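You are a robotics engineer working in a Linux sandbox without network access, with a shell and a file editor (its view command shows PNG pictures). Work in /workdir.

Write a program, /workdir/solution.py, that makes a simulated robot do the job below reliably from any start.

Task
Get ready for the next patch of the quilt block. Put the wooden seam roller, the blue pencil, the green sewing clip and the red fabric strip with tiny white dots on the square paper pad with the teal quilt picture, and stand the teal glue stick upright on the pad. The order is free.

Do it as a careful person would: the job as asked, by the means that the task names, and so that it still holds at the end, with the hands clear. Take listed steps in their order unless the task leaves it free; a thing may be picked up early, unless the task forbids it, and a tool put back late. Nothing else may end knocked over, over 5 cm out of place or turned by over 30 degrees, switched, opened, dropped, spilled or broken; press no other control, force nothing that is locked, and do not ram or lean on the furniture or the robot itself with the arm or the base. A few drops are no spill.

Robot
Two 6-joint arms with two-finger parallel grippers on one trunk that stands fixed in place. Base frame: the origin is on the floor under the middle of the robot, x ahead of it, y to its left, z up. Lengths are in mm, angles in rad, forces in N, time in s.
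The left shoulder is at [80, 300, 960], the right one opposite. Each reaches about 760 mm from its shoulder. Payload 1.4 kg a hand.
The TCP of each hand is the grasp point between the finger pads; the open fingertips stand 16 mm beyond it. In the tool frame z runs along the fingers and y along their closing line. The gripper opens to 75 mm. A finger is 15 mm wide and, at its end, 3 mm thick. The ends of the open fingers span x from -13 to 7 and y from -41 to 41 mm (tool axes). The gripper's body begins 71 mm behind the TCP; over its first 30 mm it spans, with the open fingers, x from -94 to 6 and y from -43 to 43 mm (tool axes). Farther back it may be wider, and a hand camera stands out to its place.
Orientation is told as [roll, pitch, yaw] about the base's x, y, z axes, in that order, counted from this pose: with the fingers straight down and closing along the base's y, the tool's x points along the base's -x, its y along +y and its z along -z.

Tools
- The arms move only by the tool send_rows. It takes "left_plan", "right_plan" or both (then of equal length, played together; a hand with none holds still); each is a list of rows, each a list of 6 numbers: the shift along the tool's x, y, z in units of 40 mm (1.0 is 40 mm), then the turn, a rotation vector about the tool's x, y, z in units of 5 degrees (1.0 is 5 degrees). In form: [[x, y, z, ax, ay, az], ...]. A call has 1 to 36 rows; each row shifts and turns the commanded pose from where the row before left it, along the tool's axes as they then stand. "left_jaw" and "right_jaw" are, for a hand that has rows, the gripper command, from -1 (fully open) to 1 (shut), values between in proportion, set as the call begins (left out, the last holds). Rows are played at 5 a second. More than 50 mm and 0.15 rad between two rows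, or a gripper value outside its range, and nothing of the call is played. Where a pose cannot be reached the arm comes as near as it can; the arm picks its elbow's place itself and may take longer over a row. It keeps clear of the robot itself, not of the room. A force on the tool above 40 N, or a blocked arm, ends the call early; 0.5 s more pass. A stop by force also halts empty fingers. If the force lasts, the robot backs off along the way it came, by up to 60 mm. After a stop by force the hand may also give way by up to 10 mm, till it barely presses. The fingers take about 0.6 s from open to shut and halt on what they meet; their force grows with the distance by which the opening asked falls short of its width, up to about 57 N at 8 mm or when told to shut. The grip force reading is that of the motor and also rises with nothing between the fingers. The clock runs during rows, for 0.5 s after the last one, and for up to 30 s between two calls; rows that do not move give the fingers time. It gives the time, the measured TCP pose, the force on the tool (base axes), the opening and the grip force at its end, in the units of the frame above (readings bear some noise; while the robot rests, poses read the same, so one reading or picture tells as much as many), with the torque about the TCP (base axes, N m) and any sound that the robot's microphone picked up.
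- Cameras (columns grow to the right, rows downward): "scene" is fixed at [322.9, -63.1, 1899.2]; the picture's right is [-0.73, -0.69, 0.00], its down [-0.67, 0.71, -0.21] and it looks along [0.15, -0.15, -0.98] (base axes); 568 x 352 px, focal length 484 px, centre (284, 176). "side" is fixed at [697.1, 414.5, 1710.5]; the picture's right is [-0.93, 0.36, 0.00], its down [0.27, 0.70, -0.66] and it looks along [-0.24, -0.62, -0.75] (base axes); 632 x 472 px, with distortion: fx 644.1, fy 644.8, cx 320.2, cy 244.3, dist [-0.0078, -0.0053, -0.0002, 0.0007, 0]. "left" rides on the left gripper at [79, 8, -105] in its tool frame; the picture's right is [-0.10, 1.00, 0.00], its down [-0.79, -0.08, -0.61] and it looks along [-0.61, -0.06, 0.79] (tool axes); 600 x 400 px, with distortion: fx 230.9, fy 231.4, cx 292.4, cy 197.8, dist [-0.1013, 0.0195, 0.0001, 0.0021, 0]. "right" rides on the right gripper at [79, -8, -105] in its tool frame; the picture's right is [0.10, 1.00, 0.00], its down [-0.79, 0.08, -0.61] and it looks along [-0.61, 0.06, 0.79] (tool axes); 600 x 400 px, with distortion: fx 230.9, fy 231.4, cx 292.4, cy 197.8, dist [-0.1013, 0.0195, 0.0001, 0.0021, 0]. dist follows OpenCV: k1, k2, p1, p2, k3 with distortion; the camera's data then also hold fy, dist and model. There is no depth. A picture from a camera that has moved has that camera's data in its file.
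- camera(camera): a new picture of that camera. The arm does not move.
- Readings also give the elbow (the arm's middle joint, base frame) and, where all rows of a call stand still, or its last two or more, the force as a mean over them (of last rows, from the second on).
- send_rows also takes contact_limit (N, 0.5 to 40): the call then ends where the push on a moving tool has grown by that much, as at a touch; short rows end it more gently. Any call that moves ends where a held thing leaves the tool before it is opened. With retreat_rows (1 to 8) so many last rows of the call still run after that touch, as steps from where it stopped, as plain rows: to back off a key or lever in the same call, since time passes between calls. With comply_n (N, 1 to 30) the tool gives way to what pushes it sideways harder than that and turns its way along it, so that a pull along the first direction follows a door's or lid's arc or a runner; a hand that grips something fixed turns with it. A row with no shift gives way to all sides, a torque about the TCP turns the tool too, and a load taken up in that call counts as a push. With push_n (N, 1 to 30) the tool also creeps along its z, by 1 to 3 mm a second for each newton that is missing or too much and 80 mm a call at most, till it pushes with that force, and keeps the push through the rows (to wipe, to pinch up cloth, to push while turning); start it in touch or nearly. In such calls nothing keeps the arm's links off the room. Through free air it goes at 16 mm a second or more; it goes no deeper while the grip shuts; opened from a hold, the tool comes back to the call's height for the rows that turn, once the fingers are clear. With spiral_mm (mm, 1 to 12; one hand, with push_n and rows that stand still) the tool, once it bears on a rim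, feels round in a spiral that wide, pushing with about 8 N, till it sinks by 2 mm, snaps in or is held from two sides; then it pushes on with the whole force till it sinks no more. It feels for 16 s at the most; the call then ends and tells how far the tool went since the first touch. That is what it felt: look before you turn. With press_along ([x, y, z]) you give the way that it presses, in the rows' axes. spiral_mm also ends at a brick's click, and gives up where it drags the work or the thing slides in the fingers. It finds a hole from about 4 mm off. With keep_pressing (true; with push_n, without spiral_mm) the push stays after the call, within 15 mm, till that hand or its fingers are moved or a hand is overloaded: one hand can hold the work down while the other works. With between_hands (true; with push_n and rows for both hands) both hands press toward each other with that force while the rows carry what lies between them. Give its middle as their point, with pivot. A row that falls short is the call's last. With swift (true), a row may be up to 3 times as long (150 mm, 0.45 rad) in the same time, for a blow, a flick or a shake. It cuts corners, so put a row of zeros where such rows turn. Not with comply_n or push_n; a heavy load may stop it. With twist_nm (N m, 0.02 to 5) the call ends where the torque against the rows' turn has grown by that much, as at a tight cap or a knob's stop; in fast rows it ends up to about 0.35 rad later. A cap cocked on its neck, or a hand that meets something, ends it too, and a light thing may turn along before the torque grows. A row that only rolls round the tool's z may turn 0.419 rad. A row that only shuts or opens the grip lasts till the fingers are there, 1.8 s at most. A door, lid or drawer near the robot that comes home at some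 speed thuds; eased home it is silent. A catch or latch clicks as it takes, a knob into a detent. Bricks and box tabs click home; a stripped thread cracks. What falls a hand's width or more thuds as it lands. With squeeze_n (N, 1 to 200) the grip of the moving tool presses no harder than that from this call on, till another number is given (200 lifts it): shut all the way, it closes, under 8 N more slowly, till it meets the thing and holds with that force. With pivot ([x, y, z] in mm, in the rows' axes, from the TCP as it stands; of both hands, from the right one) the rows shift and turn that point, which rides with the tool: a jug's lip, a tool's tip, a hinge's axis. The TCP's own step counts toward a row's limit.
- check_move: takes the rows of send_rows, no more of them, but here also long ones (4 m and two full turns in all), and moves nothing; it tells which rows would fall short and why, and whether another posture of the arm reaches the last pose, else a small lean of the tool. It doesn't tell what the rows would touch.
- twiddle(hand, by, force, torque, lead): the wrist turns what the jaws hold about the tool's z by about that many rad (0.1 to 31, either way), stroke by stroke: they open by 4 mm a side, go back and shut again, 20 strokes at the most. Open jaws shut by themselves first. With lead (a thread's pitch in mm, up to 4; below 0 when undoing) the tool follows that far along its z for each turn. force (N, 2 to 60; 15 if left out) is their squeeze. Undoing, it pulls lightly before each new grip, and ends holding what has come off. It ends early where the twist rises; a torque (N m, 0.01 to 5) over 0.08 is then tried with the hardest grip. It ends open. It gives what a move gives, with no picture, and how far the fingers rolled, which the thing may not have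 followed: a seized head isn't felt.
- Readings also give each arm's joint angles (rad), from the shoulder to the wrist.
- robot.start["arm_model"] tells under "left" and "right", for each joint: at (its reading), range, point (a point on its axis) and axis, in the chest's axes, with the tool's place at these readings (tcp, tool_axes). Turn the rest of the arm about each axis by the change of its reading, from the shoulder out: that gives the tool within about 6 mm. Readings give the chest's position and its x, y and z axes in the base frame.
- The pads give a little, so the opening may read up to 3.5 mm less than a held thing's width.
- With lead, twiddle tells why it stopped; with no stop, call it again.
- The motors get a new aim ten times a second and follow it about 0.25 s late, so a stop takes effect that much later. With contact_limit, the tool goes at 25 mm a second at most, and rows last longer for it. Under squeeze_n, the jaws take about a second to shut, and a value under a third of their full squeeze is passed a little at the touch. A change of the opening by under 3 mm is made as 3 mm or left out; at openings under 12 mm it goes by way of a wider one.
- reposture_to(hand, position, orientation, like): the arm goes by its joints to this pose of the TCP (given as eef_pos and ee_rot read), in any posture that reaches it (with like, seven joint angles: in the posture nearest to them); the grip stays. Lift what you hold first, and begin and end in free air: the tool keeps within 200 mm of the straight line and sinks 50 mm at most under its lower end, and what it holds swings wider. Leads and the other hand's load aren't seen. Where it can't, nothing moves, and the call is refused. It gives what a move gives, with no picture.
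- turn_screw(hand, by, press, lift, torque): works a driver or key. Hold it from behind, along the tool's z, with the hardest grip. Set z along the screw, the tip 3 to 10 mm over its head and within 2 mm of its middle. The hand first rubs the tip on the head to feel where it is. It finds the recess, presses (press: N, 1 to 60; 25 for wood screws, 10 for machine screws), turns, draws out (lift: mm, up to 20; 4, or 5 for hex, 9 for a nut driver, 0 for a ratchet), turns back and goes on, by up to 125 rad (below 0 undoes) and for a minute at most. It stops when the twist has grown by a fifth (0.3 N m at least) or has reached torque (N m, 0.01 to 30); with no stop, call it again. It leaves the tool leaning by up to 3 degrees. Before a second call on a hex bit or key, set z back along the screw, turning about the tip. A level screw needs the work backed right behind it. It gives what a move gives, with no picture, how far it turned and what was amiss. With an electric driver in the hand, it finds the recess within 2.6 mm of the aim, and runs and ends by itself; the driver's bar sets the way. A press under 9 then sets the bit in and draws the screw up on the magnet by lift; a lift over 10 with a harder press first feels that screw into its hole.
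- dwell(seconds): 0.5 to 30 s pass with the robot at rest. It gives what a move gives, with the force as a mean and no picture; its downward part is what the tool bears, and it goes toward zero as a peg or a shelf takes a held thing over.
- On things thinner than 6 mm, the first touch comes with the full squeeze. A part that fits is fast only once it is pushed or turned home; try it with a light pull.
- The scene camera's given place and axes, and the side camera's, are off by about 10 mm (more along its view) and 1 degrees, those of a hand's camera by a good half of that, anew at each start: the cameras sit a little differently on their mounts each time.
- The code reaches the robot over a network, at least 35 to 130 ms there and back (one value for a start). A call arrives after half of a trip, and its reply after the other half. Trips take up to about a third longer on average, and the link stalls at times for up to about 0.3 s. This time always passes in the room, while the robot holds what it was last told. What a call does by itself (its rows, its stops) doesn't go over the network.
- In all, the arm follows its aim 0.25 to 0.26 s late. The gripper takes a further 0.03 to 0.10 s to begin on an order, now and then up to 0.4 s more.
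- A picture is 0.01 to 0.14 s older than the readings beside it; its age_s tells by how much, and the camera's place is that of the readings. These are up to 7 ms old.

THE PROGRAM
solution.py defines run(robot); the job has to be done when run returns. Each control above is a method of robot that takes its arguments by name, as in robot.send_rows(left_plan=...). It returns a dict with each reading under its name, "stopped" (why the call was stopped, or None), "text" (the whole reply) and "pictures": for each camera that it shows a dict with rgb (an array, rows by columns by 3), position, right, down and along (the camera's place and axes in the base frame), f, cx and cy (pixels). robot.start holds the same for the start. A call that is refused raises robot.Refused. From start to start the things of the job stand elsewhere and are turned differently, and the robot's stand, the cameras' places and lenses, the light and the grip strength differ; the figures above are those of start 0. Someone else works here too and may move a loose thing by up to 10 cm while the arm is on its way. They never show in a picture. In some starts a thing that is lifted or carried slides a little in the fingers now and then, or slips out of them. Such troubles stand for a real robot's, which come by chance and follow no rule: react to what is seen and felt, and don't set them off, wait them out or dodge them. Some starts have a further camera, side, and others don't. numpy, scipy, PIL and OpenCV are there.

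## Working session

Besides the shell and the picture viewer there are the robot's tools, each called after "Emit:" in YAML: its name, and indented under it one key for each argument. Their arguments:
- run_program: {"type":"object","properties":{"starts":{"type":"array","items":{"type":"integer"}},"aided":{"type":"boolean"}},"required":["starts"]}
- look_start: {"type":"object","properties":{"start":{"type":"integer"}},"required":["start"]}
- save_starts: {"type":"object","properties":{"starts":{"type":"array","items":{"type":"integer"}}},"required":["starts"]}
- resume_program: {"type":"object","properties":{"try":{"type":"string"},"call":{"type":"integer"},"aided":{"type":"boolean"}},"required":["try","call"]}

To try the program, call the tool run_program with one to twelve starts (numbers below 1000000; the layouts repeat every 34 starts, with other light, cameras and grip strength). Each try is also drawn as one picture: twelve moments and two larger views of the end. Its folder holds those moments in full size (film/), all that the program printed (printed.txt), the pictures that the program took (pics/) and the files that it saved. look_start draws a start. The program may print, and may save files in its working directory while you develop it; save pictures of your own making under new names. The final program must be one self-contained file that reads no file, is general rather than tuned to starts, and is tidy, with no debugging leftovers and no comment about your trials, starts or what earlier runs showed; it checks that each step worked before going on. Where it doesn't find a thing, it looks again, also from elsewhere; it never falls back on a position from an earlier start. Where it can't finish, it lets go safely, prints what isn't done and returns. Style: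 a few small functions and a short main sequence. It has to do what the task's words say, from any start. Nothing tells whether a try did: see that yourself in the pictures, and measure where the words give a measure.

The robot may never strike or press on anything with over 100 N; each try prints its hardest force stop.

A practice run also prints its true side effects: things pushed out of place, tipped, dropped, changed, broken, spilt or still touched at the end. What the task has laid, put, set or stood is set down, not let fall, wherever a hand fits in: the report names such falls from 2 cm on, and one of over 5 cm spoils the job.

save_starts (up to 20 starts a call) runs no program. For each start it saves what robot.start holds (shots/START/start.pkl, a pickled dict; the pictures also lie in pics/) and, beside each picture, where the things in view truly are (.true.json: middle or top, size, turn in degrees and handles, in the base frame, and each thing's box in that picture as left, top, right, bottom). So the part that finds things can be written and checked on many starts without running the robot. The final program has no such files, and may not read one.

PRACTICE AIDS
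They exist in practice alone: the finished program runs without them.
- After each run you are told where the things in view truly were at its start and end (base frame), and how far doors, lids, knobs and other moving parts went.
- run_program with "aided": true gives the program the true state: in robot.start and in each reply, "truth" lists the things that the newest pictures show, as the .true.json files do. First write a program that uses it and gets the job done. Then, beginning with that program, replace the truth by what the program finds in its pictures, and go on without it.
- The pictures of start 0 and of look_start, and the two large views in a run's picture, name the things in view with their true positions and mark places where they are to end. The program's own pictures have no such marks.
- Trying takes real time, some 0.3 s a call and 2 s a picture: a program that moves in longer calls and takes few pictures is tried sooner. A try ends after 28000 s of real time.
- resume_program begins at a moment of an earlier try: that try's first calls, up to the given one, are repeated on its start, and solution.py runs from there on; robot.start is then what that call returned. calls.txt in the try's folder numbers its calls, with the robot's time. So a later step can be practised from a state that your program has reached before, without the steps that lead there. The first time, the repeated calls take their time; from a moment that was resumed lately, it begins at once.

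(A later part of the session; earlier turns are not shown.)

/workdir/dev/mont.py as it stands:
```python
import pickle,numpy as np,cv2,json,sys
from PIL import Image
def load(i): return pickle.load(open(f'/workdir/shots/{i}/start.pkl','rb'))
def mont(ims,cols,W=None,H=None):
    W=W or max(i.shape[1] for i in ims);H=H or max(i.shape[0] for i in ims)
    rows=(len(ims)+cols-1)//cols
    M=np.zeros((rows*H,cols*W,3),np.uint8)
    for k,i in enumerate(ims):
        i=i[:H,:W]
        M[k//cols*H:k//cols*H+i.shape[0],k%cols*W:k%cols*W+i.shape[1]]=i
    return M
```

```bash
cd /workdir/dev; ls -la; cat build.sh; cat p_plan.py
```

```text
total 236828
drwxr-xr-x 2 agent agent     4096 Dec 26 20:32 .
drwxr-xr-x 8 agent agent     4096 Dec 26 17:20 ..
-rw-r--r-- 1 agent agent     1976 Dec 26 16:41 base0.py
-rw-r--r-- 1 agent agent      314 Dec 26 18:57 build.sh
-rw-r--r-- 1 agent agent 52336068 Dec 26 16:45 cal.pkl
-rw-r--r-- 1 agent agent 50882540 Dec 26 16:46 cal2.pkl
-rw-r--r-- 1 agent agent 77775032 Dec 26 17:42 cal3.pkl
-rw-r--r-- 1 agent agent    56656 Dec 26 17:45 cal4.pkl
-rw-r--r-- 1 agent agent     1065 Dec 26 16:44 cam0.py
-rw-r--r-- 1 agent agent     5764 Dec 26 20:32 dbg.py
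-rw-r--r-- 1 agent agent      747 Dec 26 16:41 e1.py
-rw-r--r-- 1 agent agent     1117 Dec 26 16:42 e2.py
-rw-r--r-- 1 agent agent     1290 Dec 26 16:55 e3.py
-rw-r--r-- 1 agent agent     3669 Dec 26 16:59 e4.py
-rw-r--r-- 1 agent agent     1879 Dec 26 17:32 e5.py
-rw-r--r-- 1 agent agent     1716 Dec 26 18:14 e6.py
-rw-r--r-- 1 agent agent     1839 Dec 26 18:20 e7.py
-rw-r--r-- 1 agent agent      208 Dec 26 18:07 ed.py
-rw-r--r-- 1 agent agent      725 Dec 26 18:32 f1.py
-rw-r--r-- 1 agent agent     1483 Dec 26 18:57 f2.py
-rw-r--r-- 1 agent agent      305 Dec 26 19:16 f3.py
-rw-r--r-- 1 agent agent     1132 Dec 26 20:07 f4.py
-rw-r--r-- 1 agent agent    55007 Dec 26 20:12 final_v1.py
-rw-r--r-- 1 agent agent  1894136 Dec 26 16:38 h0.png
-rw-r--r-- 1 agent agent     1594 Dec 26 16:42 kin0.py
-rw-r--r-- 1 agent agent     1345 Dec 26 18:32 lib.py
-rw-r--r-- 1 agent agent  1851105 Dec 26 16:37 m0.png
-rw-r--r-- 1 agent agent  1794245 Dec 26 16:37 m12.png
-rw-r--r-- 1 agent agent   609836 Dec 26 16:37 m18.png
-rw-r--r-- 1 agent agent  1954976 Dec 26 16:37 m6.png
-rw-r--r-- 1 agent agent      459 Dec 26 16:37 mont.py
-rw-r--r-- 1 agent agent    12707 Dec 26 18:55 p_arm.py
-rw-r--r-- 1 agent agent     8964 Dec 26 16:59 p_arm0.py
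-rw-r--r-- 1 agent agent     1771 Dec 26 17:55 p_head.py
-rw-r--r-- 1 agent agent     2395 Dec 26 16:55 p_kin.py
-rw-r--r-- 1 agent agent    10457 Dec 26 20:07 p_main.py
-rw-r--r-- 1 agent agent     6447 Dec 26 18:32 p_pad.py
-rw-r--r-- 1 agent agent     7868 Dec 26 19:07 p_plan.py
-rw-r--r-- 1 agent agent    11741 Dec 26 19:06 p_things.py
-rw-r--r-- 1 agent agent     1617 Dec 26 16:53 p_view.py
-rw-r--r-- 1 agent agent     2428 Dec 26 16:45 padfit0.py
-rw-r--r-- 1 agent agent    78328 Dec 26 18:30 r25_0.pkl
-rw-r--r-- 1 agent agent    85130 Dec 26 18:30 r25_1.pkl
-rw-r--r-- 1 agent agent   185089 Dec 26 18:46 r29_0.pkl
-rw-r--r-- 1 agent agent   193967 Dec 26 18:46 r29_1.pkl
-rw-r--r-- 1 agent agent  1533541 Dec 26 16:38 s0.png
-rw-r--r-- 1 agent agent 48049630 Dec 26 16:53 scene.pkl
-rw-r--r-- 1 agent agent      441 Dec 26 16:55 t.py
-rw-r--r-- 1 agent agent      118 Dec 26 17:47 t10.py
-rw-r--r-- 1 agent agent      765 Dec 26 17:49 t11.py
-rw-r--r-- 1 agent agent      443 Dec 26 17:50 t12.py
-rw-r--r-- 1 agent agent      527 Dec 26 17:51 t13.py
-rw-r--r-- 1 agent agent     1666 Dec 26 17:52 t14.py
-rw-r--r-- 1 agent agent      813 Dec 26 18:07 t15.py
-rw-r--r-- 1 agent agent     1056 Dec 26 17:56 t16.py
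-rw-r--r-- 1 agent agent      365 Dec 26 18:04 t17.py
-rw-r--r-- 1 agent agent      848 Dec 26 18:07 t18.py
-rw-r--r-- 1 agent agent      790 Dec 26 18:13 t19.py
-rw-r--r-- 1 agent agent     1823 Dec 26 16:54 t2.py
-rw-r--r-- 1 agent agent      407 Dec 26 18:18 t20.py
-rw-r--r-- 1 agent agent      384 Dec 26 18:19 t21.py
-rw-r--r-- 1 agent agent     1955 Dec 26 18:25 t22.py
-rw-r--r-- 1 agent agent     1952 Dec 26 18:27 t23.py
-rw-r--r-- 1 agent agent      630 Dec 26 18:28 t24.py
-rw-r--r-- 1 agent agent      706 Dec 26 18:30 t25.py
-rw-r--r-- 1 agent agent      642 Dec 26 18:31 t26.py
-rw-r--r-- 1 agent agent      440 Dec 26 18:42 t27.py
-rw-r--r-- 1 agent agent     1249 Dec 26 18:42 t28.py
-rw-r--r-- 1 agent agent     2233 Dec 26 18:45 t29.py
-rw-r--r-- 1 agent agent     1642 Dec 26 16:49 t3.py
-rw-r--r-- 1 agent agent      843 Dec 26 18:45 t30.py
-rw-r--r-- 1 agent agent      516 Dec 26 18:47 t31.py
-rw-r--r-- 1 agent agent      438 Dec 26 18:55 t32.py
-rw-r--r-- 1 agent agent      596 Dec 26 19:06 t33.py
-rw-r--r-- 1 agent agent      674 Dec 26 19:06 t34.py
-rw-r--r-- 1 agent agent      893 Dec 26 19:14 t35.py
-rw-r--r-- 1 agent agent      936 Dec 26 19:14 t36.py
-rw-r--r-- 1 agent agent     1036 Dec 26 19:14 t37.py
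-rw-r--r-- 1 agent agent      853 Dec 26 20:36 t38.py
-rw-r--r-- 1 agent agent      661 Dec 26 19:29 t39.py
-rw-r--r-- 1 agent agent     3198 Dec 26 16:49 t4.py
-rw-r--r-- 1 agent agent     4008 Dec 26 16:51 t5.py
-rw-r--r-- 1 agent agent     1447 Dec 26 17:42 t6.py
-rw-r--r-- 1 agent agent     1085 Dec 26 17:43 t7.py
-rw-r--r-- 1 agent agent     1008 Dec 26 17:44 t8.py
-rw-r--r-- 1 agent agent     2106 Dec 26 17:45 t9.py
-rw-r--r-- 1 agent agent     2507 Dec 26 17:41 tcal.py
-rw-r--r-- 1 agent agent     1942 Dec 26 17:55 tplan.py
-rw-r--r-- 1 agent agent      357 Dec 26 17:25 v.py
-rw-r--r-- 1 agent agent     1038 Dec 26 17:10 v2.py
-rw-r--r-- 1 agent agent  2788808 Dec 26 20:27 z.png
cd /workdir/dev; python3 - "$@" <<'P'
import sys
parts='p_head.py p_view.py p_pad.py p_kin.py p_things.py p_arm.py p_plan.py p_main.py'.split()+sys.argv[1:]
open('../solution.py','w').write('\n\n\n'.join(open(p).read().strip('\n') for p in parts)+'\n')
P
python3 -m py_compile ../solution.py; wc -l ../solution.py
# ---------------------------------------------------------------- planning a move

LOWEST_TIP, PAD_MIDDLE = np.array([7.0, 0.0, 16.0]), np.array([0.0, 0.0, 4.0])
BULK = np.array([[79, 0, -105, 20], [-77, -24, -88, 24], [-77, 24, -88, 24], [-15, 0, -100, 35]], float)
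OUT_OF_REACH = 1000.0


def hand_balls(opening):
    """The fingers, the camera and the gripper's body, in the tool's axes."""
    finger = np.array([[2, 1, 11, 5], [-2, 4, -6, 8], [-4, 9, -28, 12], [-5, 12, -55, 15]]) + [0, opening / 2, 0, 0]
    return np.r_[finger, finger * [1, -1, 1, 1], BULK]


@dataclass
class Hold:
    """A thing's origin and axes in the tool's axes; with arrays it stands for many ways to hold it."""
    origin: np.ndarray
    axes: np.ndarray

    def tool_pose(self, thing):
        axes = thing.axes @ np.swapaxes(self.axes, -1, -2)
        return thing.place - (axes @ self.origin[..., None])[..., 0], axes

    def __getitem__(self, index):
        return Hold(self.origin[index], self.axes[index])


@dataclass
class Move:
    arm: Arm
    thing: Thing
    skew: float         # the fingers come down turned by this much, and bring the thing into line
    hold: Hold
    goal: Thing


def holds(thing):
    """Ways to hold a thing across its length, and what each costs."""
    toppled = thing.kind is GLUE and not thing.upright
    tilts = np.arange(-35 if toppled else 0, 61 if thing.upright else 51, 5)
    side, tilt, lean = (values.ravel() for values in np.meshgrid(
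        [0] if thing.upright else [0, 180], tilts, [0] if thing.kind is GLUE else [-9, 0, 9]))
    tool = tool_axes(rad(side), rad(tilt), rad(lean))
    origin = np.broadcast_to(PAD_MIDDLE if thing.upright else LOWEST_TIP + thing.kind.rest * tool[:, 2] * [1, 0, 1],
                             (len(tool), 3))
    return Hold(origin, np.swapaxes(tool, 1, 2) @ replace(thing, yaw=0.0).axes), ((tilt - 12) / 25) ** 2 + abs(lean) / 6


def crowding(room, wanted):
    """A cost that grows as some room falls short of what is wanted."""
    return 20 * np.maximum(1 - room / wanted, 0) ** 2


def reach_costs(arm, hold, things, obstacles):
    """The cost of each hold (rows) at each pose of a thing (columns), by the room of the joints and the hand."""
    place, axes = hold[:, None].tool_pose(things)
    room = np.minimum(*(joint_room(arm.joints_for(raised((place, axes), height))) for height in (0, 40)))
    costs, within = np.full(room.shape, OUT_OF_REACH), room > 0.02
    balls = carried(hand_balls(things.kind.opening), place[within], axes[within])
    over_table = (balls[:, -len(BULK):, 2] - BULK[:, 3]).min(1) - PAD_TOP
    costs[within] = (0.1 * crowding(room[within], 0.25) + crowding(gap(balls, obstacles), 8)
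                     + crowding(over_table, 14) + OUT_OF_REACH * (over_table < 4))
    return costs


def grip_cost(job, move, thing):
    """The cost of a move's hold on its thing in another pose."""
    poses = replace(thing, xy=thing.xy[None], yaw=np.array([thing.yaw]))
    return reach_costs(move.arm, move.hold[None], poses, job.obstacles(thing)).item()


def spots_on_pad(kind, pad, random):
    """A sample of the poses in which a thing is wholly on the pad, and what each costs."""
    u, v, angle = (values.ravel() for values in np.meshgrid(*[np.arange(-81, 82, 4.5)] * 2, np.arange(0, 360, 15)))
    spots = Thing(kind, pad.outward(np.c_[u, v]), pad.yaw + rad(angle), kind is GLUE, PAD_TOP)
    spots = spots[random.permutation(np.flatnonzero(spots.margin(pad) > 5))[:500]]
    return spots, 0.4 * crowding(spots.margin(pad), 18) + crowding(pad.margin(spots.xy), 36)


def spots_on_table(thing, scene, pad, random):
    """A sample of poses beside the pad where the scene camera sees bare table."""
    spots = Thing(thing.kind, random.uniform((320, -400), (540, 400), (2500, 2)), random.uniform(-np.pi, np.pi, 2500),
                  thing.upright)
    around = spots.balls()[:, :, None, :2] + 30 * unit(np.arange(6) * np.pi / 3)
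    shade = scene.colours(at_height(around.reshape(len(around), -1, 2), TABLE)).min(-1)
    bare = (shade > 0.75 * np.median(shade)).all(1) & (pad.margin(around) < 0).all((1, 2))
    return spots[np.flatnonzero(bare)[:500]]


def pick_costs(arm, hold, thing, skews, obstacles):
    """The cost of each hold (rows) with each skew (columns); more where the arm has no reach to spare."""
    away = (thing.xy - arm.base[:2]) / np.linalg.norm(thing.xy - arm.base[:2])
    here, farther = (reach_costs(arm, hold, replace(thing, xy=np.tile(thing.xy + spare * away, (len(skews), 1)),
                                                    yaw=thing.yaw + rad(skews)), obstacles) for spare in (0, 15))
    return here + 4 * (farther >= OUT_OF_REACH) + (0 if thing.upright else (skews / 9) ** 2)


def moves_to(thing, goals, arms, obstacles):
    """The cost of bringing a thing straight to each goal, and a function that gives that move."""
    hold, hold_costs = holds(thing)
    skews = np.arange(-180, 180, 10) if thing.upright else np.arange(-24, 25, 8)
    picks = np.array([pick_costs(arm, hold, thing, skews, obstacles) for arm in arms])
    arm_hold_costs = picks.min(2) + hold_costs
    usable = [np.flatnonzero(costs < min(OUT_OF_REACH, costs.min() + 8)) for costs in arm_hold_costs]
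    ways = [(a, h) for a in range(len(arms)) for h in usable[a]]
    costs = np.vstack([arm_hold_costs[a, usable[a], None] + reach_costs(arm, hold[usable[a]], goals, obstacles)
                       for a, arm in enumerate(arms)] + [np.full(len(goals.xy), 2 * OUT_OF_REACH)])

    def move(index):
        a, h = ways[costs[:, index].argmin()]
        return Move(arms[a], thing, rad(skews[picks[a, h].argmin()]), hold[h], goals[index])

    return costs.min(0) + crowding(gap(goals.balls(), obstacles), 12), move


def onward_costs(thing, spots, goals, arms, obstacles):
    """The cost of taking a thing on from each spot to the best goal."""
    hold, hold_costs = holds(thing)
    there, onward = (np.vstack([reach_costs(arm, hold, poses, obstacles) for arm in arms]) for poses in (spots, goals))
    there += np.tile(hold_costs, len(arms))[:, None]
    return (there + onward.min(1)[:, None]).min(0)


def share_out(options, random):
    """Picks one spot for each thing, all cheap and clear of each other; options are (spots, costs)."""
    balls, best = [spots.balls() for spots, _ in options], (np.inf, None)
    for _ in range(12):
        chosen, totals = {}, {}
        for i in [*random.permutation(len(options))] * 3:
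            others = np.vstack([np.zeros((0, 4))] + [balls[j][k] for j, k in chosen.items() if j != i])
            costs = options[i][1] + 0.5 * crowding(gap(balls[i] * [1, 1, 0, 1], others), 20)
            chosen[i] = (costs + (i not in chosen) * random.uniform(0, 3, len(costs))).argmin()
            totals[i] = costs[chosen[i]]
        best = min(best, (sum(totals.values()), chosen), key=itemgetter(0))
    return best[1]


def plan(job, todo):
    """A move for the first thing to do that leaves room for the rest: onto the pad, or else within reach of it."""
    options, movers = [], []
    for i, thing in enumerate(todo):
        goals, costs = spots_on_pad(thing.kind, job.pad, job.random)
        direct, move = moves_to(thing, goals, job.ready, job.obstacles(*todo[:i + 1]))
        options.append((goals, costs + direct * (direct.min() < OUT_OF_REACH)))
        movers.append((direct, move))
    (direct, move), (goals, _) = movers[0], options[0]
    index = share_out(options, job.random)[0]
    if direct[index] < OUT_OF_REACH:
        return move(index)
    thing, obstacles = todo[0], job.obstacles(todo[0])
    spots = spots_on_table(thing, job.scene, job.pad, job.random)
    costs, move = moves_to(thing, spots, job.ready, obstacles)
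    costs += onward_costs(thing, spots, goals, job.ready, obstacles)
    return move(costs.argmin()) if len(costs) and costs.min() < OUT_OF_REACH else None
```

```bash
cd /workdir/dev; cat p_main.py; cat tplan.py; cat lib.py; cat t38.py
```

```text
# ---------------------------------------------------------------- the job

class Job:
    """The robot, and what is known of the table."""

    def __init__(self, robot):
        self.robot, self.random = robot, np.random.default_rng(0)
        self.arms = [Arm(robot, "left"), Arm(robot, "right")]
        self.ready = []                         # the arms whose errors are known
        self.camera = self.scene = self.pad = None
        self.things = dict.fromkeys(KINDS)
        self.missed = set()                     # the kinds of things that the fingers have shut beside
        self.fallen = set()                     # those that have slipped out and are yet to be set down

    def obstacles(self, *but):
        kinds = [thing.kind for thing in but]
        return np.vstack([np.zeros((0, 4))] + [t.balls() for t in self.things.values() if t and t.kind not in kinds])

    def park(self, but=None):
        for arm in self.arms:
            if arm is not but:
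                arm.park()

    def done(self, kind):
        thing = self.things[kind]
        placed = thing and thing.upright == (kind is GLUE) and thing.margin(self.pad) > -8
        return bool(placed) and kind not in self.fallen


def find_pad(job):
    """Finds the pad with one of the fixed cameras. That camera is set right by the print, and serves from then on."""
    for camera in [name for name in ("scene", "side") if name in job.robot.start["pictures"]] * 3:
        job.park()
        view = photo(job.robot, camera)
        _, pad = match_cover(view, WORK_LOW, WORK_HIGH, rad(np.arange(0, 360, 6)))
        view, pad, share = fit_cover(view, pad, (15, rad(0.3)), (100, 1))
        if share > 0.4:
            job.camera, job.scene, job.pad = camera, view, pad
            return True
    return False


def pad_now(job):
    """Takes a new scene picture, and gives the pad as it lies there."""
    job.scene = replace(job.scene, rgb=photo(job.robot, job.camera).rgb)
    _, match = match_cover(job.scene, job.pad.middle - 130, job.pad.middle + 130, rad(np.arange(0, 360, 6)))
    _, old, old_share = fit_cover(job.scene, job.pad, (0, 0), (10, 0.1))
    _, new, new_share = fit_cover(job.scene, match, (0, 0), (10, 0.1))
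    return new if new_share > old_share + 0.1 else old


def follow_pad(job):
    """Keeps up with the pad, with the arms out of the way. Gives how far it has moved."""
    job.park()
    old, job.pad = job.pad, pad_now(job)
    return job.pad.apart(old)


def search(job, kind):
    """Looks for a thing with the hand cameras: where it last was, then all over the table."""
    last = job.things[kind]
    sweep = sorted(np.array(list(product((400.0, 560.0), np.arange(-450, 500, 150)))),
                   key=lambda spot: np.linalg.norm(spot - (last.xy if last else job.pad.middle)))
    for spot, count in [*([(last.xy, 3)] if last else []), *((spot, 1) for spot in sweep)]:
        arm = job.arms[0 if spot[1] > 0 else 1]
        job.park(but=arm)
        for pose in lookouts(arm, spot, count):
            arm.move(pose, step=40, opening=WIDE)
            thing = find(arm.look(), kind, last, job.pad)
            if thing:
                return thing
    return None


def measure_arms(job):
    """Calibrates each arm, again if the fit is poor or the pad has moved meanwhile; drops one that never fits."""
    for arm in job.arms:
        for _ in range(3):
            fits = calibrate(arm, job.pad)
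            if follow_pad(job) < 4 and fits:
                job.ready.append(arm)
                break
            arm.errors[:] = 0


def survey(job, doubtful):
    """Looks where the things are. Those in doubt that the scene camera does not show are searched for."""
    shifted = follow_pad(job) > 20
    for kind in KINDS:
        seen = find(job.scene, kind, job.things[kind], job.pad)
        if seen or shifted or kind in doubtful:
            job.things[kind] = seen or search(job, kind)
    if GLUE in doubtful and job.done(GLUE):     # from far above, a toppled stick can pass for an upright one
        job.things[GLUE] = search(job, GLUE)
    job.park()


def overlook(arm, pose, thing):
    """Looks at a thing from travel height, with the hand turned as in a pose and far enough back to see all of it."""
    heading, pitch, _ = Rotation.from_matrix(pose[1] @ FINGERS_DOWN).as_euler("ZYX")
    places = at_height(pose[0][:2] - np.arange(30, 200, 15)[:, None] * unit(heading), TRAVEL)
    axes = tool_axes(np.full(len(places), heading), np.clip(-pitch, rad(12), rad(30)))
    places, axes = arm.pose_at(arm.nearest_joints(places, axes))
    top_rows = arm.camera.pixels((thing.balls()[:, :3] - places[:, None]) @ axes)[..., 1].min(1)
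    best = np.minimum(top_rows, 45).argmax()
    arm.rise()
    return arm.move((places[best], axes[best]), opening=thing.kind.opening)


def approach(job, move):
    """Comes down on a thing, looking on the way. Gives it as the fingers will turn it, or None if that fails."""
    arm, kind = move.arm, move.thing.kind
    thing = replace(move.thing, yaw=move.thing.yaw + move.skew)
    limit = grip_cost(job, move, thing) + 15
    job.park(but=arm)
    for near in False, True, True, True:
        pose = move.hold.tool_pose(thing)
        arrived = arm.hop(raised(pose, 80 if thing.upright else 45)) if near else overlook(arm, pose, thing)
        seen = arrived and find(arm.look(), kind, job.things[kind], job.pad)
        if not seen:
            return None
        job.things[kind] = seen
        turned = 0 if seen.upright else wrap(seen.yaw + move.skew - thing.yaw, 2 * np.pi if kind is GLUE else np.pi)
        before, thing = thing, replace(seen, yaw=thing.yaw + turned)
        if thing.upright != before.upright or grip_cost(job, move, thing) > limit:
            return None
        if near and np.linalg.norm(thing.xy - before.xy) < 16 and abs(turned) < rad(15):
            return thing
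    return None


def beside_pad(pose, opening, pad):
    """A pose shifted along the closing line, if a small shift keeps both fingers off the pad."""
    places = pose[0] + np.outer(sorted(range(-13, 14), key=abs), pose[1][:, 1] * [1, 1, 0])
    tips = places[:, None] + box((-8, 7), (-opening / 2 - 3, opening / 2 + 3), [16]) @ pose[1].T
    return places[(pad.margin(tips[..., :2]) < -1.5).all(1).argmax()], pose[1]


def pick(job, arm, thing, hold):
    """Shuts the fingers on a thing. Gives the hold that came of it, or None if they missed."""
    pose, (least, most) = hold.tool_pose(thing), thing.kind.width
    if thing.upright:
        arm.move(raised(pose, 4), step=12)
        arm.settle(pose)
    elif thing.kind is STRIP:
        if STRIP not in job.missed:             # a pinch on its face creases it less than one from beyond its edges
            arm.grip(32)
        arm.touch_down(pose, 12)
    elif thing.kind in (CLIP, PENCIL):          # hardly higher than the pad
        arm.touch_down(beside_pad(pose, thing.kind.opening, job.pad), 4)
    else:
        arm.touch_down(pose, 4)
    arm.grip(0)
    if not least <= arm.opening <= most:
        job.missed.add(thing.kind)
        return None
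    place, axes = arm.pose
    return Hold((thing.place - place) @ axes * [1, 0, 1], hold.axes)


def holding(arm, kind):
    return arm.opening > 0.4 * kind.width[0]


def carry(arm, hold, goal, obstacles):
    """Takes the held thing over its goal, as low as clears what lies on the way."""
    start, end = arm.pose, hold.tool_pose(goal)
    load = np.r_[hand_balls(arm.opening), carried(goal.kind.balls, hold.origin, hold.axes)]
    for lift in range(22, 125, 5):
        stops = raised(start, lift + PAD_TOP - TABLE), raised(end, lift + PAD_TOP - goal.ground)
        balls = carried(load, *glide(arm.base, *stops, 20))
        if min(gap(balls, obstacles).min(), (balls[..., 2] - balls[..., 3]).min() - PAD_TOP) > 15:
            break
    return all(arm.move(stop, step) and holding(arm, goal.kind) for stop, step in zip(stops, (8, 18)))


def deliver(job, arm, thing, hold, goal):
    """Sets the held thing down at its goal; or back, if the way is blocked or the pad has gone. Gives its new pose."""
    target, obstacles = goal, job.obstacles(thing)
    if not (carry(arm, hold, goal, obstacles) and pad_now(job).apart(job.pad) < 15) and holding(arm, thing.kind):
        target = thing
        carry(arm, hold, thing, obstacles)
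    place, axes = arm.pose
    below = replace(target, xy=(place + axes @ hold.origin)[:2]).on(job.pad)
    target = target if np.linalg.norm(below.xy - target.xy) < 25 else below
    if holding(arm, thing.kind):
        arm.touch_down(hold.tool_pose(target), 4)
        job.fallen.discard(thing.kind)
    else:
        job.fallen.add(thing.kind)
    return target


def transfer(job, move, thing):
    """Does a move from just over its thing, and looks at what came of it; False if the thing is out of sight."""
    arm, kind = move.arm, thing.kind
    hold = pick(job, arm, thing, move.hold)
    expected = deliver(job, arm, thing, hold, move.goal) if hold else thing
    arm.grip(min(kind.opening, arm.opening + 28))
    pose = arm.pose
    arm.move(raised(pose, 55), step=10)
    overlook(arm, pose, expected)
    seen = find(arm.look(), kind, expected, job.pad)
    job.things[kind] = seen or expected
    return bool(seen)


def attempt(job, todo):
    """Tries to move the first thing to do; with a second plan if the hand camera shows it lying otherwise."""
    for _ in range(2):
        move = not job.done(todo[0]) and plan(job, [job.things[kind] for kind in todo])
        thing = move and approach(job, move)
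        if thing:
            return transfer(job, move, thing)
    return False


def work(job):
    """Moves one thing after the other, till a look at all of them finds nothing left to try."""
    tries, doubtful = dict.fromkeys(KINDS, 7), KINDS
    while True:
        survey(job, doubtful)
        todo = [kind for kind in KINDS if job.things[kind] and tries[kind] and not job.done(kind)]
        if todo:
            tries[todo[0]] -= 1
            doubtful = () if attempt(job, todo) else (todo[0],)
        elif doubtful == KINDS:
            return
        else:
            doubtful = KINDS


def run(robot):
    job = Job(robot)
    if find_pad(job):
        measure_arms(job)
    if job.ready:
        work(job)
    job.park()
    left = [kind.name for kind in KINDS if not job.done(kind)]
    print("Not set down on the pad: " + ", ".join(left) if left else "All five things are on the pad.")
from lib import *
S=pickle.load(open('scene.pkl','rb'))
NAMES={'fabric strip':'dotted fabric strip'}
class R: pass
def mkjob(i):
    r=R();r.start=load(i);job=Job(r)
    v,pad,T=S[i];job.scene=V(v);job.pad=pad=Pad(**pad)
    tp=T['foundation paper pad'];tp=Pad(np.array(tp['centre'][:2]),rad(tp['yaw']))
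    job.ready=job.arms
    for a in job.arms:a.errors[6:8]=pad.middle-tp.middle
    for k in KINDS:
        t=T[NAMES.get(k.name,k.name)];xy=pad.outward(tp.inward(np.array(t['centre'][:2])));y=rad(t.get('yaw',-6))+pad.yaw-tp.yaw
        job.things[k]=Thing(k,xy+(k is ROLLER)*10*unit(y),y,k is GLUE)
    return job
def draw(job):
    im=np.full((260,260,3),255,np.uint8);P=lambda xy:tuple(np.round((job.pad.middle-xy)[::-1]+130).astype(int))
    cv2.polylines(im,[np.array([P(job.pad.outward(PAD_HALF*s)) for s in([1,1],[1,-1],[-1,-1],[-1,1])])],True,(0,0,0))
    for t,c in zip(job.things.values(),((255,0,0),(0,180,0),(0,0,255),(200,130,50),(0,150,150))):
        for b in t.balls():cv2.circle(im,P(b[:2]),int(b[3]),c,-1)
    return im
def simulate(job):
    s=''
    for _ in range(9):
        todo=[job.things[k] for k in KINDS if not job.done(k)]
        if not todo:break
        m=plan(job,todo)
        if not m:s+=' NOPLAN '+todo[0].kind.name;break
        a=Rotation.from_matrix(m.hold.tool_pose(m.thing)[1]@FINGERS_DOWN).as_euler('ZYX',degrees=True)
        pl,ax=m.hold.tool_pose(m.goal);g=gap(carried(hand_balls(m.thing.kind.opening),pl,ax),job.obstacles(m.thing))
        s+=' | %s %s t%2.0f l%2.0f s%3.0f m%3.0f g%3.0f'%(m.thing.kind.name.split()[-1][:3],m.arm.side[0],-a[1],a[2],np.degrees(m.skew)*(not m.thing.upright),m.goal.margin(job.pad),g)
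        job.things[m.thing.kind]=m.goal
    return s
if __name__=='__main__':
    ims=[]
    for i in range(20):
        job=mkjob(i);t0=time.time();s=simulate(job);print('%2d'%i,s,'%.1fs'%(time.time()-t0));ims.append(draw(job))
    Image.fromarray(mont(ims,7)).save('z.png')
from mont import *
import time
for f in ('p_head','p_view','p_pad','p_kin','p_things','p_arm','p_plan','p_main'): exec(open(f'/workdir/dev/{f}.py').read())
np.set_printoptions(precision=2,suppress=True,linewidth=200)
def V(d): 
    d=dict(d);d['rgb']=np.asarray(d['rgb'],np.float32);return View(**d)
KN={k.name:k for k in KINDS}
def logs(run):
    import glob
    L=pickle.load(open(glob.glob(f'/workdir/runs/{run}/log.pkl')[0],'rb'))
    for l in L:
        l['view']=V(dict(l['view'],rgb=cv2.imdecode(l['view']['rgb'],1)))
        for k in('last','got'):
            if l.get(k):l[k]=Thing(**dict(l[k],kind=KN[l[k]['kind']]))
        if l.get('pad'):l['pad']=Pad(**l['pad'])
    return L
def outline(view,thing,im=None,col=(255,0,255),z=1):
    im=cv2.resize(view.rgb.astype(np.uint8),None,fx=z,fy=z,interpolation=cv2.INTER_CUBIC) if im is None else im
    if thing:
        for p in thing.parts():cv2.polylines(im,[cv2.convexHull(np.round(((view.pixels(p)+.5)*z-.5)*16).astype(np.int32))],True,col,1,cv2.LINE_AA,4)
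    return im
def zoom(view,thing,r=50,z=3,others=(),at=None):
    im=outline(view,thing,z=z)
    for o in others:outline(view,o,im,(255,255,0),z)
    u=((view.pixels(thing.place if at is None else at))*z).astype(int);im=cv2.copyMakeBorder(im,*[r*z+1000]*4,0)
    return im[u[1]+1000:u[1]+1000+2*r*z,u[0]+1000:u[0]+1000+2*r*z]
from lib import *
class R: pass
r=R();r.start=load(28);job=Job(r);a=job.arms[1];print(a.read_base)
a.errors[:9]=np.r_[rad([-0.3,0.2,-1.1,-3.8,0.8,2.8]),-43.6,9.3,-1.1]
print(np.linalg.norm([646,-16]-a.base[:2]))
base=a.read_base*[1,0,1]
for elbow in .52,.40:
  for up,tip in (0,4),(0,9),(8,4),(8,9),(16,4),(16,9),(30,4):
    o=[]
    for tilt in 45,50,55,60,65,70,75:
        ax=tool_axes(0.,rad(tilt));d=np.arange(560,720,1.)
        pl=np.c_[base[0]+d,0*d,0*d+952+up]-ax@[0,0,tip]
        J=[inverse(base,pl+[0,0,h],np.tile(ax,(len(d),1,1))) for h in (0,40)]
        lo=JOINT_LOW+.02;lo[2]=elbow
        ok=np.all([((j>lo)&(j<JOINT_HIGH-.02)).all(1) for j in J],0)
        low=(carried(BULK,pl[0],ax)[:,2]-BULK[:,3]).min()-PAD_TOP
        o.append('%d:%s(%3.0f)'%(tilt,d[ok].max() if ok.any() else '-',low))
    print(elbow,up,tip,*o)
print(J[0][80])
```

```bash
cd /workdir/dev; cat p_head.py p_kin.py p_things.py
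```

```text
"""Put the seam roller, pencil, sewing clip, dotted strip and glue stick on the paper pad.

The pad's printed cover is the yardstick: it fixes the table frame for the scene camera, and each
arm measures its own joint errors and camera mount against it. Lengths are mm, angles rad.
"""
from dataclasses import dataclass, replace
from itertools import product
from operator import itemgetter

import cv2
import numpy as np
from scipy.optimize import least_squares
from scipy.spatial.transform import Rotation

TABLE, MAT_TOP, PAD_TOP = 900.0, 902.0, 906.7
PAD_HALF = np.array([92.0, 95.0])
UP = np.array([0.0, 0.0, 1.0])
rad = np.radians


# ---------------------------------------------------------------- geometry

def turn(axis, angle):
    """Rotation matrices about the x, y or z axis (0, 1, 2)."""
    angle = np.asarray(angle, float)
    i, j = (axis + 1) % 3, (axis + 2) % 3
    out = np.zeros(angle.shape + (3, 3))
    out[..., axis, axis] = 1
    out[..., i, i] = out[..., j, j] = np.cos(angle)
    out[..., j, i] = np.sin(angle)
    out[..., i, j] = -np.sin(angle)
    return out


def spin(vector):
    return Rotation.from_rotvec(vector).as_matrix()


def rotvec(matrix):
    return Rotation.from_matrix(matrix).as_rotvec()


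def wrap(angle, period=2 * np.pi):
    return (angle + period / 2) % period - period / 2


def unit(angle):
    return np.stack([np.cos(angle), np.sin(angle)], -1)


def at_height(xy, z):
    xy = np.asarray(xy, float)
    return np.concatenate([xy, np.broadcast_to(z, xy.shape[:-1])[..., None]], -1)


def grid(low, high, step):
    """Points of a rectangle as an image-shaped array: x along its columns, y along its rows."""
    return np.stack(np.meshgrid(np.arange(low[0], high[0], step), np.arange(low[1], high[1], step)), -1)


# ---------------------------------------------------------------- arm kinematics

SHOULDER_OUT, UPPER_ARM, FOREARM, WRIST, ELBOW_ZERO = 20.0, 264.0, 252.2, 74.0, 0.240
WRIST_TO_TCP = np.array([44.0, 0.0, 166.3])
JOINT_LOW = np.array([-2.0, -0.45, 0.50, -1.45, -1.2, -1.95])
JOINT_HIGH = np.array([2.0, 1.9, 2.70, 1.48, 1.2, 1.95])
FINGERS_DOWN = np.diag([-1.0, 1.0, -1.0])
FINGERTIPS = np.array([[7.0, -39.3, 16.0], [7.0, 39.3, 16.0]])      # the corners that the hand camera sees


def tool_axes(heading, tilt=0.0, lean=0.0):
    """Fingers down, then swung sideways by lean and toward the heading by tilt; the camera trails."""
    return turn(2, heading) @ turn(1, np.negative(tilt)) @ turn(0, lean) @ FINGERS_DOWN


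def forward(base, joints):
    swing, shoulder, elbow, wrist, side, roll = np.moveaxis(joints, -1, 0)
    forearm, pitch = shoulder + elbow - ELBOW_ZERO, np.pi - shoulder - elbow - wrist
    out = SHOULDER_OUT + UPPER_ARM * np.sin(shoulder) + FOREARM * np.sin(forearm) + WRIST * np.sin(pitch)
    up = UPPER_ARM * np.cos(shoulder) + FOREARM * np.cos(forearm) - WRIST * np.cos(pitch)
    axes = turn(2, swing) @ turn(1, -pitch) @ turn(0, side) @ turn(2, roll) @ FINGERS_DOWN
    return base + at_height(unit(swing) * out[..., None], up) + axes @ WRIST_TO_TCP, axes


def inverse(base, place, axes):
    """Joint angles for poses; a pose beyond reach gives a straight elbow, which is out of range."""
    wrist = place - axes @ WRIST_TO_TCP - base
    swing = np.arctan2(wrist[..., 1], wrist[..., 0])
    local = turn(2, -swing) @ axes @ FINGERS_DOWN
    pitch = np.arctan2(-local[..., 0, 2], local[..., 2, 2])
    out = np.hypot(wrist[..., 0], wrist[..., 1]) - SHOULDER_OUT - WRIST * np.sin(pitch)
    up = wrist[..., 2] + WRIST * np.cos(pitch)
    bend = np.arccos(np.clip((out ** 2 + up ** 2 - UPPER_ARM ** 2 - FOREARM ** 2) / (2 * UPPER_ARM * FOREARM), -1, 1))
    shoulder = np.arctan2(out, up) - np.arctan2(FOREARM * np.sin(bend), UPPER_ARM + FOREARM * np.cos(bend))
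    return np.stack([swing, shoulder, bend + ELBOW_ZERO, np.pi - pitch - shoulder - bend - ELBOW_ZERO,
                     -np.arcsin(np.clip(local[..., 1, 2], -1, 1)), np.arctan2(local[..., 1, 0], local[..., 1, 1])], -1)


def joint_room(joints):
    """Distance to the nearest joint limit; below 0 the pose is out of reach."""
    return np.minimum(joints - JOINT_LOW, JOINT_HIGH - joints).min(-1)


# ---------------------------------------------------------------- the things

def rod(*stations):
    """Corner points of a round body along x, from (x, radius) pairs."""
    ring = unit(np.arange(12) * np.pi / 6)
    return np.array([[x, *(radius * spoke)] for x, radius in stations for spoke in ring])


def box(*spans):
    return np.array(list(product(*spans)), float)


def beads(start, end, radius):
    """Overlapping balls (x, y, z, radius) along a line."""
    count = int(np.ceil(np.linalg.norm(np.subtract(end, start)) / max(radius, 12))) + 1
    return np.c_[np.linspace(start, end, count), np.full(count, radius)]


def carried(balls, place, axes):
    """Balls given in a frame of their own, at one or many poses of that frame."""
    middles = place[..., None, :] + balls[:, :3] @ np.swapaxes(axes, -1, -2)
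    return at_height(middles, balls[:, 3])


def gap(balls, others):
    """How far sets of balls keep beside or above other balls."""
    if not len(others):
        return np.full(balls.shape[:-2], np.inf)
    x, y, z, radius = (balls[..., i, None].astype(np.float32) for i in range(4))
    others = others.astype(np.float32)
    apart = np.maximum(np.hypot(x - others[:, 0], y - others[:, 1]), z - others[:, 2])
    return (apart - radius - others[:, 3]).min((-1, -2))


@dataclass(eq=False)
class Kind:
    """A thing's looks and build. Its x runs along it, and its origin is where it is gripped."""
    name: str
    hue: float          # degrees, of its coloured parts
    hue_span: float
    saturation: float   # the least that counts in full
    parts: list         # corner points of its coloured parts
    balls: np.ndarray   # fill its whole body
    rest: float         # height of its origin when it lies
    width: tuple        # least and greatest reading of the opening when it is held
    opening: float      # of the fingers as they come down on it


STRIP = Kind("fabric strip", -3, 16, 0.30, [box((-46, 46), (-17, 17), (0, 1))],
             np.r_[beads((-40, -10, 0), (40, -10, 0), 9), beads((-40, 10, 0), (40, 10, 0), 9)], 0.5, (0.5, 9), 50)
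CLIP = Kind("sewing clip", 135, 24, 0.16, [np.r_[box([-17], (-5, 5), (8, 10)), box((5, 16), (-5, 5), (-1, 2))]],
            beads((-11, 0, 0), (11, 0, 0), 7), 4, (5, 20), 32)
PENCIL = Kind("pencil", -137, 24, 0.09, [rod((-69, 3.8), (69, 3.8))],
              beads((-82, 0, 0), (82, 0, 0), 4), 4, (3, 11), 28)
ROLLER = Kind("seam roller", 32, 11, 0.22,
              [rod((-72, 8), (-5, 13), (18, 9)), rod((-19, 15), (19, 15))[:, [1, 0, 2]] + [53, 0, 2]],
              np.r_[beads((-61, 0, 0), (25, 0, 0), 13), beads((53, -11, 2), (53, 11, 2), 15)], 12.5, (17, 31), 50)
GLUE = Kind("glue stick", 186, 22, 0.26, [rod((13, 12.5), (47, 12.5))],
            beads((-38, 0, 0), (36, 0, 0), 13), 12.5, (18, 29), 65)
KINDS = STRIP, CLIP, PENCIL, ROLLER, GLUE       # flat things first, so that little is carried over a high one
GLUE_FOOT = 50.0                                # from the glue stick's origin to its foot
CAP_SEAT = rod((13, 12.5))                      # the end of its cap that its white body hides


@dataclass
class Thing:
    """A thing at rest; with arrays for xy, yaw and ground it stands for many poses."""
    kind: Kind
    xy: np.ndarray
    yaw: float
    upright: bool = False
    ground: float = TABLE

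    @property
    def place(self):
        return at_height(self.xy, self.ground + (GLUE_FOOT if self.upright else self.kind.rest))

    @property
    def axes(self):
        return turn(2, self.yaw) @ turn(1, -np.pi / 2 * self.upright)

    def points(self, own):
        return self.place[..., None, :] + own @ np.swapaxes(self.axes, -1, -2)

    def parts(self):
        return [self.points(part) for part in self.kind.parts]

    def balls(self):
        return carried(self.kind.balls, self.place, self.axes)

    def margin(self, pad):
        """How far all of it lies inside the pad's outline."""
        balls = self.balls()
        return (pad.margin(balls[..., :2]) - balls[..., 3]).min(-1)

    def on(self, pad):
        return replace(self, ground=np.where(pad.margin(self.xy) > 0, PAD_TOP, MAT_TOP if self.upright else TABLE))

    def __getitem__(self, index):
        return replace(self, xy=self.xy[index], yaw=self.yaw[index])


# ---------------------------------------------------------------- finding things

WORK_LOW, WORK_HIGH = np.array([230.0, -650.0]), np.array([740.0, 680.0])
FAINT, SEEN, CLEAR = 0.33, 0.45, 0.65       # contrasts between a thing's outline and its surroundings


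def ramp(value, low, high):
    return np.clip((value - low) / (high - low), 0, 1)


def print_mask(view, pad):
    """Where in a picture the pad's teal print is, with a little to spare."""
    spots = grid(-PAD_HALF - 4, PAD_HALF + 4, 1.0)
    teal = cv2.dilate(cover_tealness(spots), np.ones((7, 7), np.uint8)) > 0
    pixels = np.round(view.pixels(at_height(pad.outward(spots[teal]), PAD_TOP))).astype(int)
    mask = np.zeros(view.rgb.shape[:2], np.uint8)
    column, row = pixels[((pixels >= 0) & (pixels < mask.shape[::-1])).all(1)].T
    mask[row, column] = 1
    return cv2.dilate(mask, np.ones((3, 3), np.uint8)) > 0


def evidence(view, kind, pad):
    """The view with two channels: how far a pixel has the thing's colour, and whether it can tell at all."""
    rgb = view.rgb.reshape(-1, 3)[::7]
    plain = rgb[rgb.min(1) > 0.65 * rgb.max(1)]
    white = np.median(plain[plain.sum(1) >= np.percentile(plain.sum(1), 60)], 0)
    r, g, b = cv2.split(cv2.GaussianBlur(view.rgb, (0, 0), 0.6) / white)
    value, chroma = np.maximum(np.maximum(r, g), b), (r - (g + b) / 2) + 0.866j * (g - b)
    saturation = abs(chroma) / (value + 0.1)
    off_hue = wrap(np.degrees(np.angle(chroma)) - kind.hue, 360)
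    alike = ramp(abs(off_hue) / kind.hue_span, 1.2, 0.7) * ramp(saturation / kind.saturation, 0.4, 1)
    telling = 1.0 * ((value > 0.33) | (saturation > 0.12))
    if kind is GLUE:                            # the print is only a shade greener than the cap
        telling *= 1 - alike * print_mask(view, pad) * ramp(off_hue, -3, -6)
    return replace(view, rgb=np.dstack([alike * telling, telling]).astype(np.float32))


def stencil(outlines, shape, rim, hidden=()):
    """Two sets of weights: for the mean inside some outlines, less what is hidden, and for that in a rim around."""
    inner = np.zeros(shape, np.uint8)
    for fill, group in (1, outlines), (0, hidden):
        for outline in group:
            cv2.fillConvexPoly(inner, cv2.convexHull(np.round(outline * 16).astype(np.int32)), fill, cv2.LINE_8, 4)
    outer = cv2.dilate(inner, np.ones((2 * rim + 1,) * 2, np.uint8)) - inner
    return np.float32([inner / max(inner.sum(), 1), outer / max(outer.sum(), 1)])


def contrast(seen, thing):
    """How well a thing's outline in this pose matches the evidence, up to 1."""
    depth = (thing.place - seen.place) @ seen.axes[:, 2]
    outlines = [seen.pixels(part) for part in thing.parts()]
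    low, high = np.vstack(outlines).min(0), np.vstack(outlines).max(0)
    if depth < 50 or (high - low).max() > 500:
        return 0.0
    pixel = max(depth / seen.lens[0, 0], 0.5)
    zoom = pixel / 0.7                          # the window has about 0.7 mm to a pixel
    low, size = low - 12 / zoom, ((high - low) * zoom + 24).astype(int)
    window = cv2.warpAffine(seen.rgb, np.c_[np.eye(2), -low] * zoom, tuple(size))
    from_foot = thing.kind is GLUE and (seen.place - thing.place) @ thing.axes[:, 0] < 0
    hidden = [(seen.pixels(thing.points(CAP_SEAT)) - low) * zoom] if from_foot else []
    weights = stencil([(outline - low) * zoom for outline in outlines], window.shape[:2], 10, hidden)
    (inside, inside_told), (around, around_told) = np.tensordot(weights, window, 2)
    return float(inside / max(inside_told, 0.45) - around / max(around_told, 0.1))


def refine(seen, thing, pad):
    """Shifts and turns a thing till its outline matches best: (contrast, thing)."""
    best = contrast(seen, thing), thing
    reach = max(abs(thing.kind.parts[0][:, 0]))
    for step in (8, 4, 2, 1):
        for _ in range(8):
            start = best[1]
            for angle in rad([0, 180, 90, 270]):
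                tried = replace(best[1], xy=best[1].xy + step * unit(best[1].yaw + angle)).on(pad)
                best = max(best, (contrast(seen, tried), tried), key=itemgetter(0))
            for angle in () if thing.upright else (step / reach, -step / reach, np.pi):
                tried = replace(best[1], yaw=best[1].yaw + angle)
                best = max(best, (contrast(seen, tried), tried), key=itemgetter(0))
            if best[1] is start:
                break
    return best


def guesses(seen, kind, upright, pad, step=3.0):
    """The likeliest few poses of a thing anywhere on the table, from the evidence seen from above."""
    spots, yaws = grid(WORK_LOW, WORK_HIGH, step), [0.0] if upright else rad(np.arange(0, 360, 10))
    models = [Thing(kind, np.zeros(2), yaw, upright).parts() for yaw in yaws]
    stencils = [stencil([part[:, :2] / step + 30 for part in parts], (61, 61), 3) for parts in models]
    top = seen.colours(at_height(spots, models[0][0][:, 2].mean()))
    top = top[..., 0] + 0.4 * (1 - top[..., 1])
    scores = np.array([cv2.filter2D(top, -1, inner - outer) for inner, outer in stencils])
    best = scores.max(0)
    for _ in range(4):
        peak = np.unravel_index(best.argmax(), best.shape)
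        if best[peak] > 0.15:
            yield Thing(kind, spots[peak], yaws[scores[:, peak[0], peak[1]].argmax()], upright).on(pad)
        best[np.linalg.norm(spots - spots[peak], axis=-1) < 40] = 0


def dotted(view, strip, pad):
    """Tells the dotted strip from the darker, leafy one by its red against the plain table around it."""
    inner, around = (view.colours(strip.points(at_height(grid(-half, half, 1.5), 0))).reshape(-1, 3)
                     for half in (np.array([40, 14]), np.array([60, 40])))
    red = inner[inner[:, 0] > 1.4 * inner[:, 1], 0]
    plain = around[(around.min(1) > 0.65 * around.max(1)) & (around.max(1) > 70), 0]
    bright = min(len(red), len(plain)) > 50 and np.median(red) > 0.73 * np.median(plain)
    return pad.margin(strip.xy) > 0 or (bright and strip.xy[0] < WORK_HIGH[0] - 45)


def right_way(view, glue):
    """A toppled glue stick, turned about its cap if the thin teal band near its foot shows on the other side."""
    def band(thing):
        rgb = view.colours(thing.points(at_height(grid((-48, -6), (-14, 7), 2.0), 11)))
        teal = (rgb[..., 2] - rgb[..., 0]) / (rgb.sum(-1) + 90)
        return np.median((teal[:, 3:-3] - np.maximum(teal[:, :-6], teal[:, 6:])).max(1))

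    turned = replace(glue, xy=glue.xy + 60 * unit(glue.yaw), yaw=glue.yaw + np.pi)
    return turned if band(turned) > band(glue) + 0.015 else glue


def best_anywhere(view, seen, kind, pad):
    """The best match for a thing on the whole table, or None if no match is good enough."""
    found = [refine(seen, guess, pad) for up in {False, kind is GLUE} for guess in guesses(seen, kind, up, pad)]
    found = [(score + 0.1 * thing.upright, thing) for score, thing in found
             if (score > FAINT and dotted(view, thing, pad) if kind is STRIP else score > CLEAR)]
    return max(found, key=itemgetter(0))[1] if found else None


def find(view, kind, last, pad):
    """A thing in a picture, near its last pose or else anywhere; None if it does not show."""
    seen = evidence(view, kind, pad)
    score, thing = refine(seen, last, pad) if last else (0, None)
    if score < (FAINT if kind is STRIP else SEEN) or np.linalg.norm(thing.xy - last.xy) > 25:
        thing = best_anywhere(view, seen, kind, pad)
    return right_way(view, thing).on(pad) if thing and kind is GLUE and not thing.upright else thing
```

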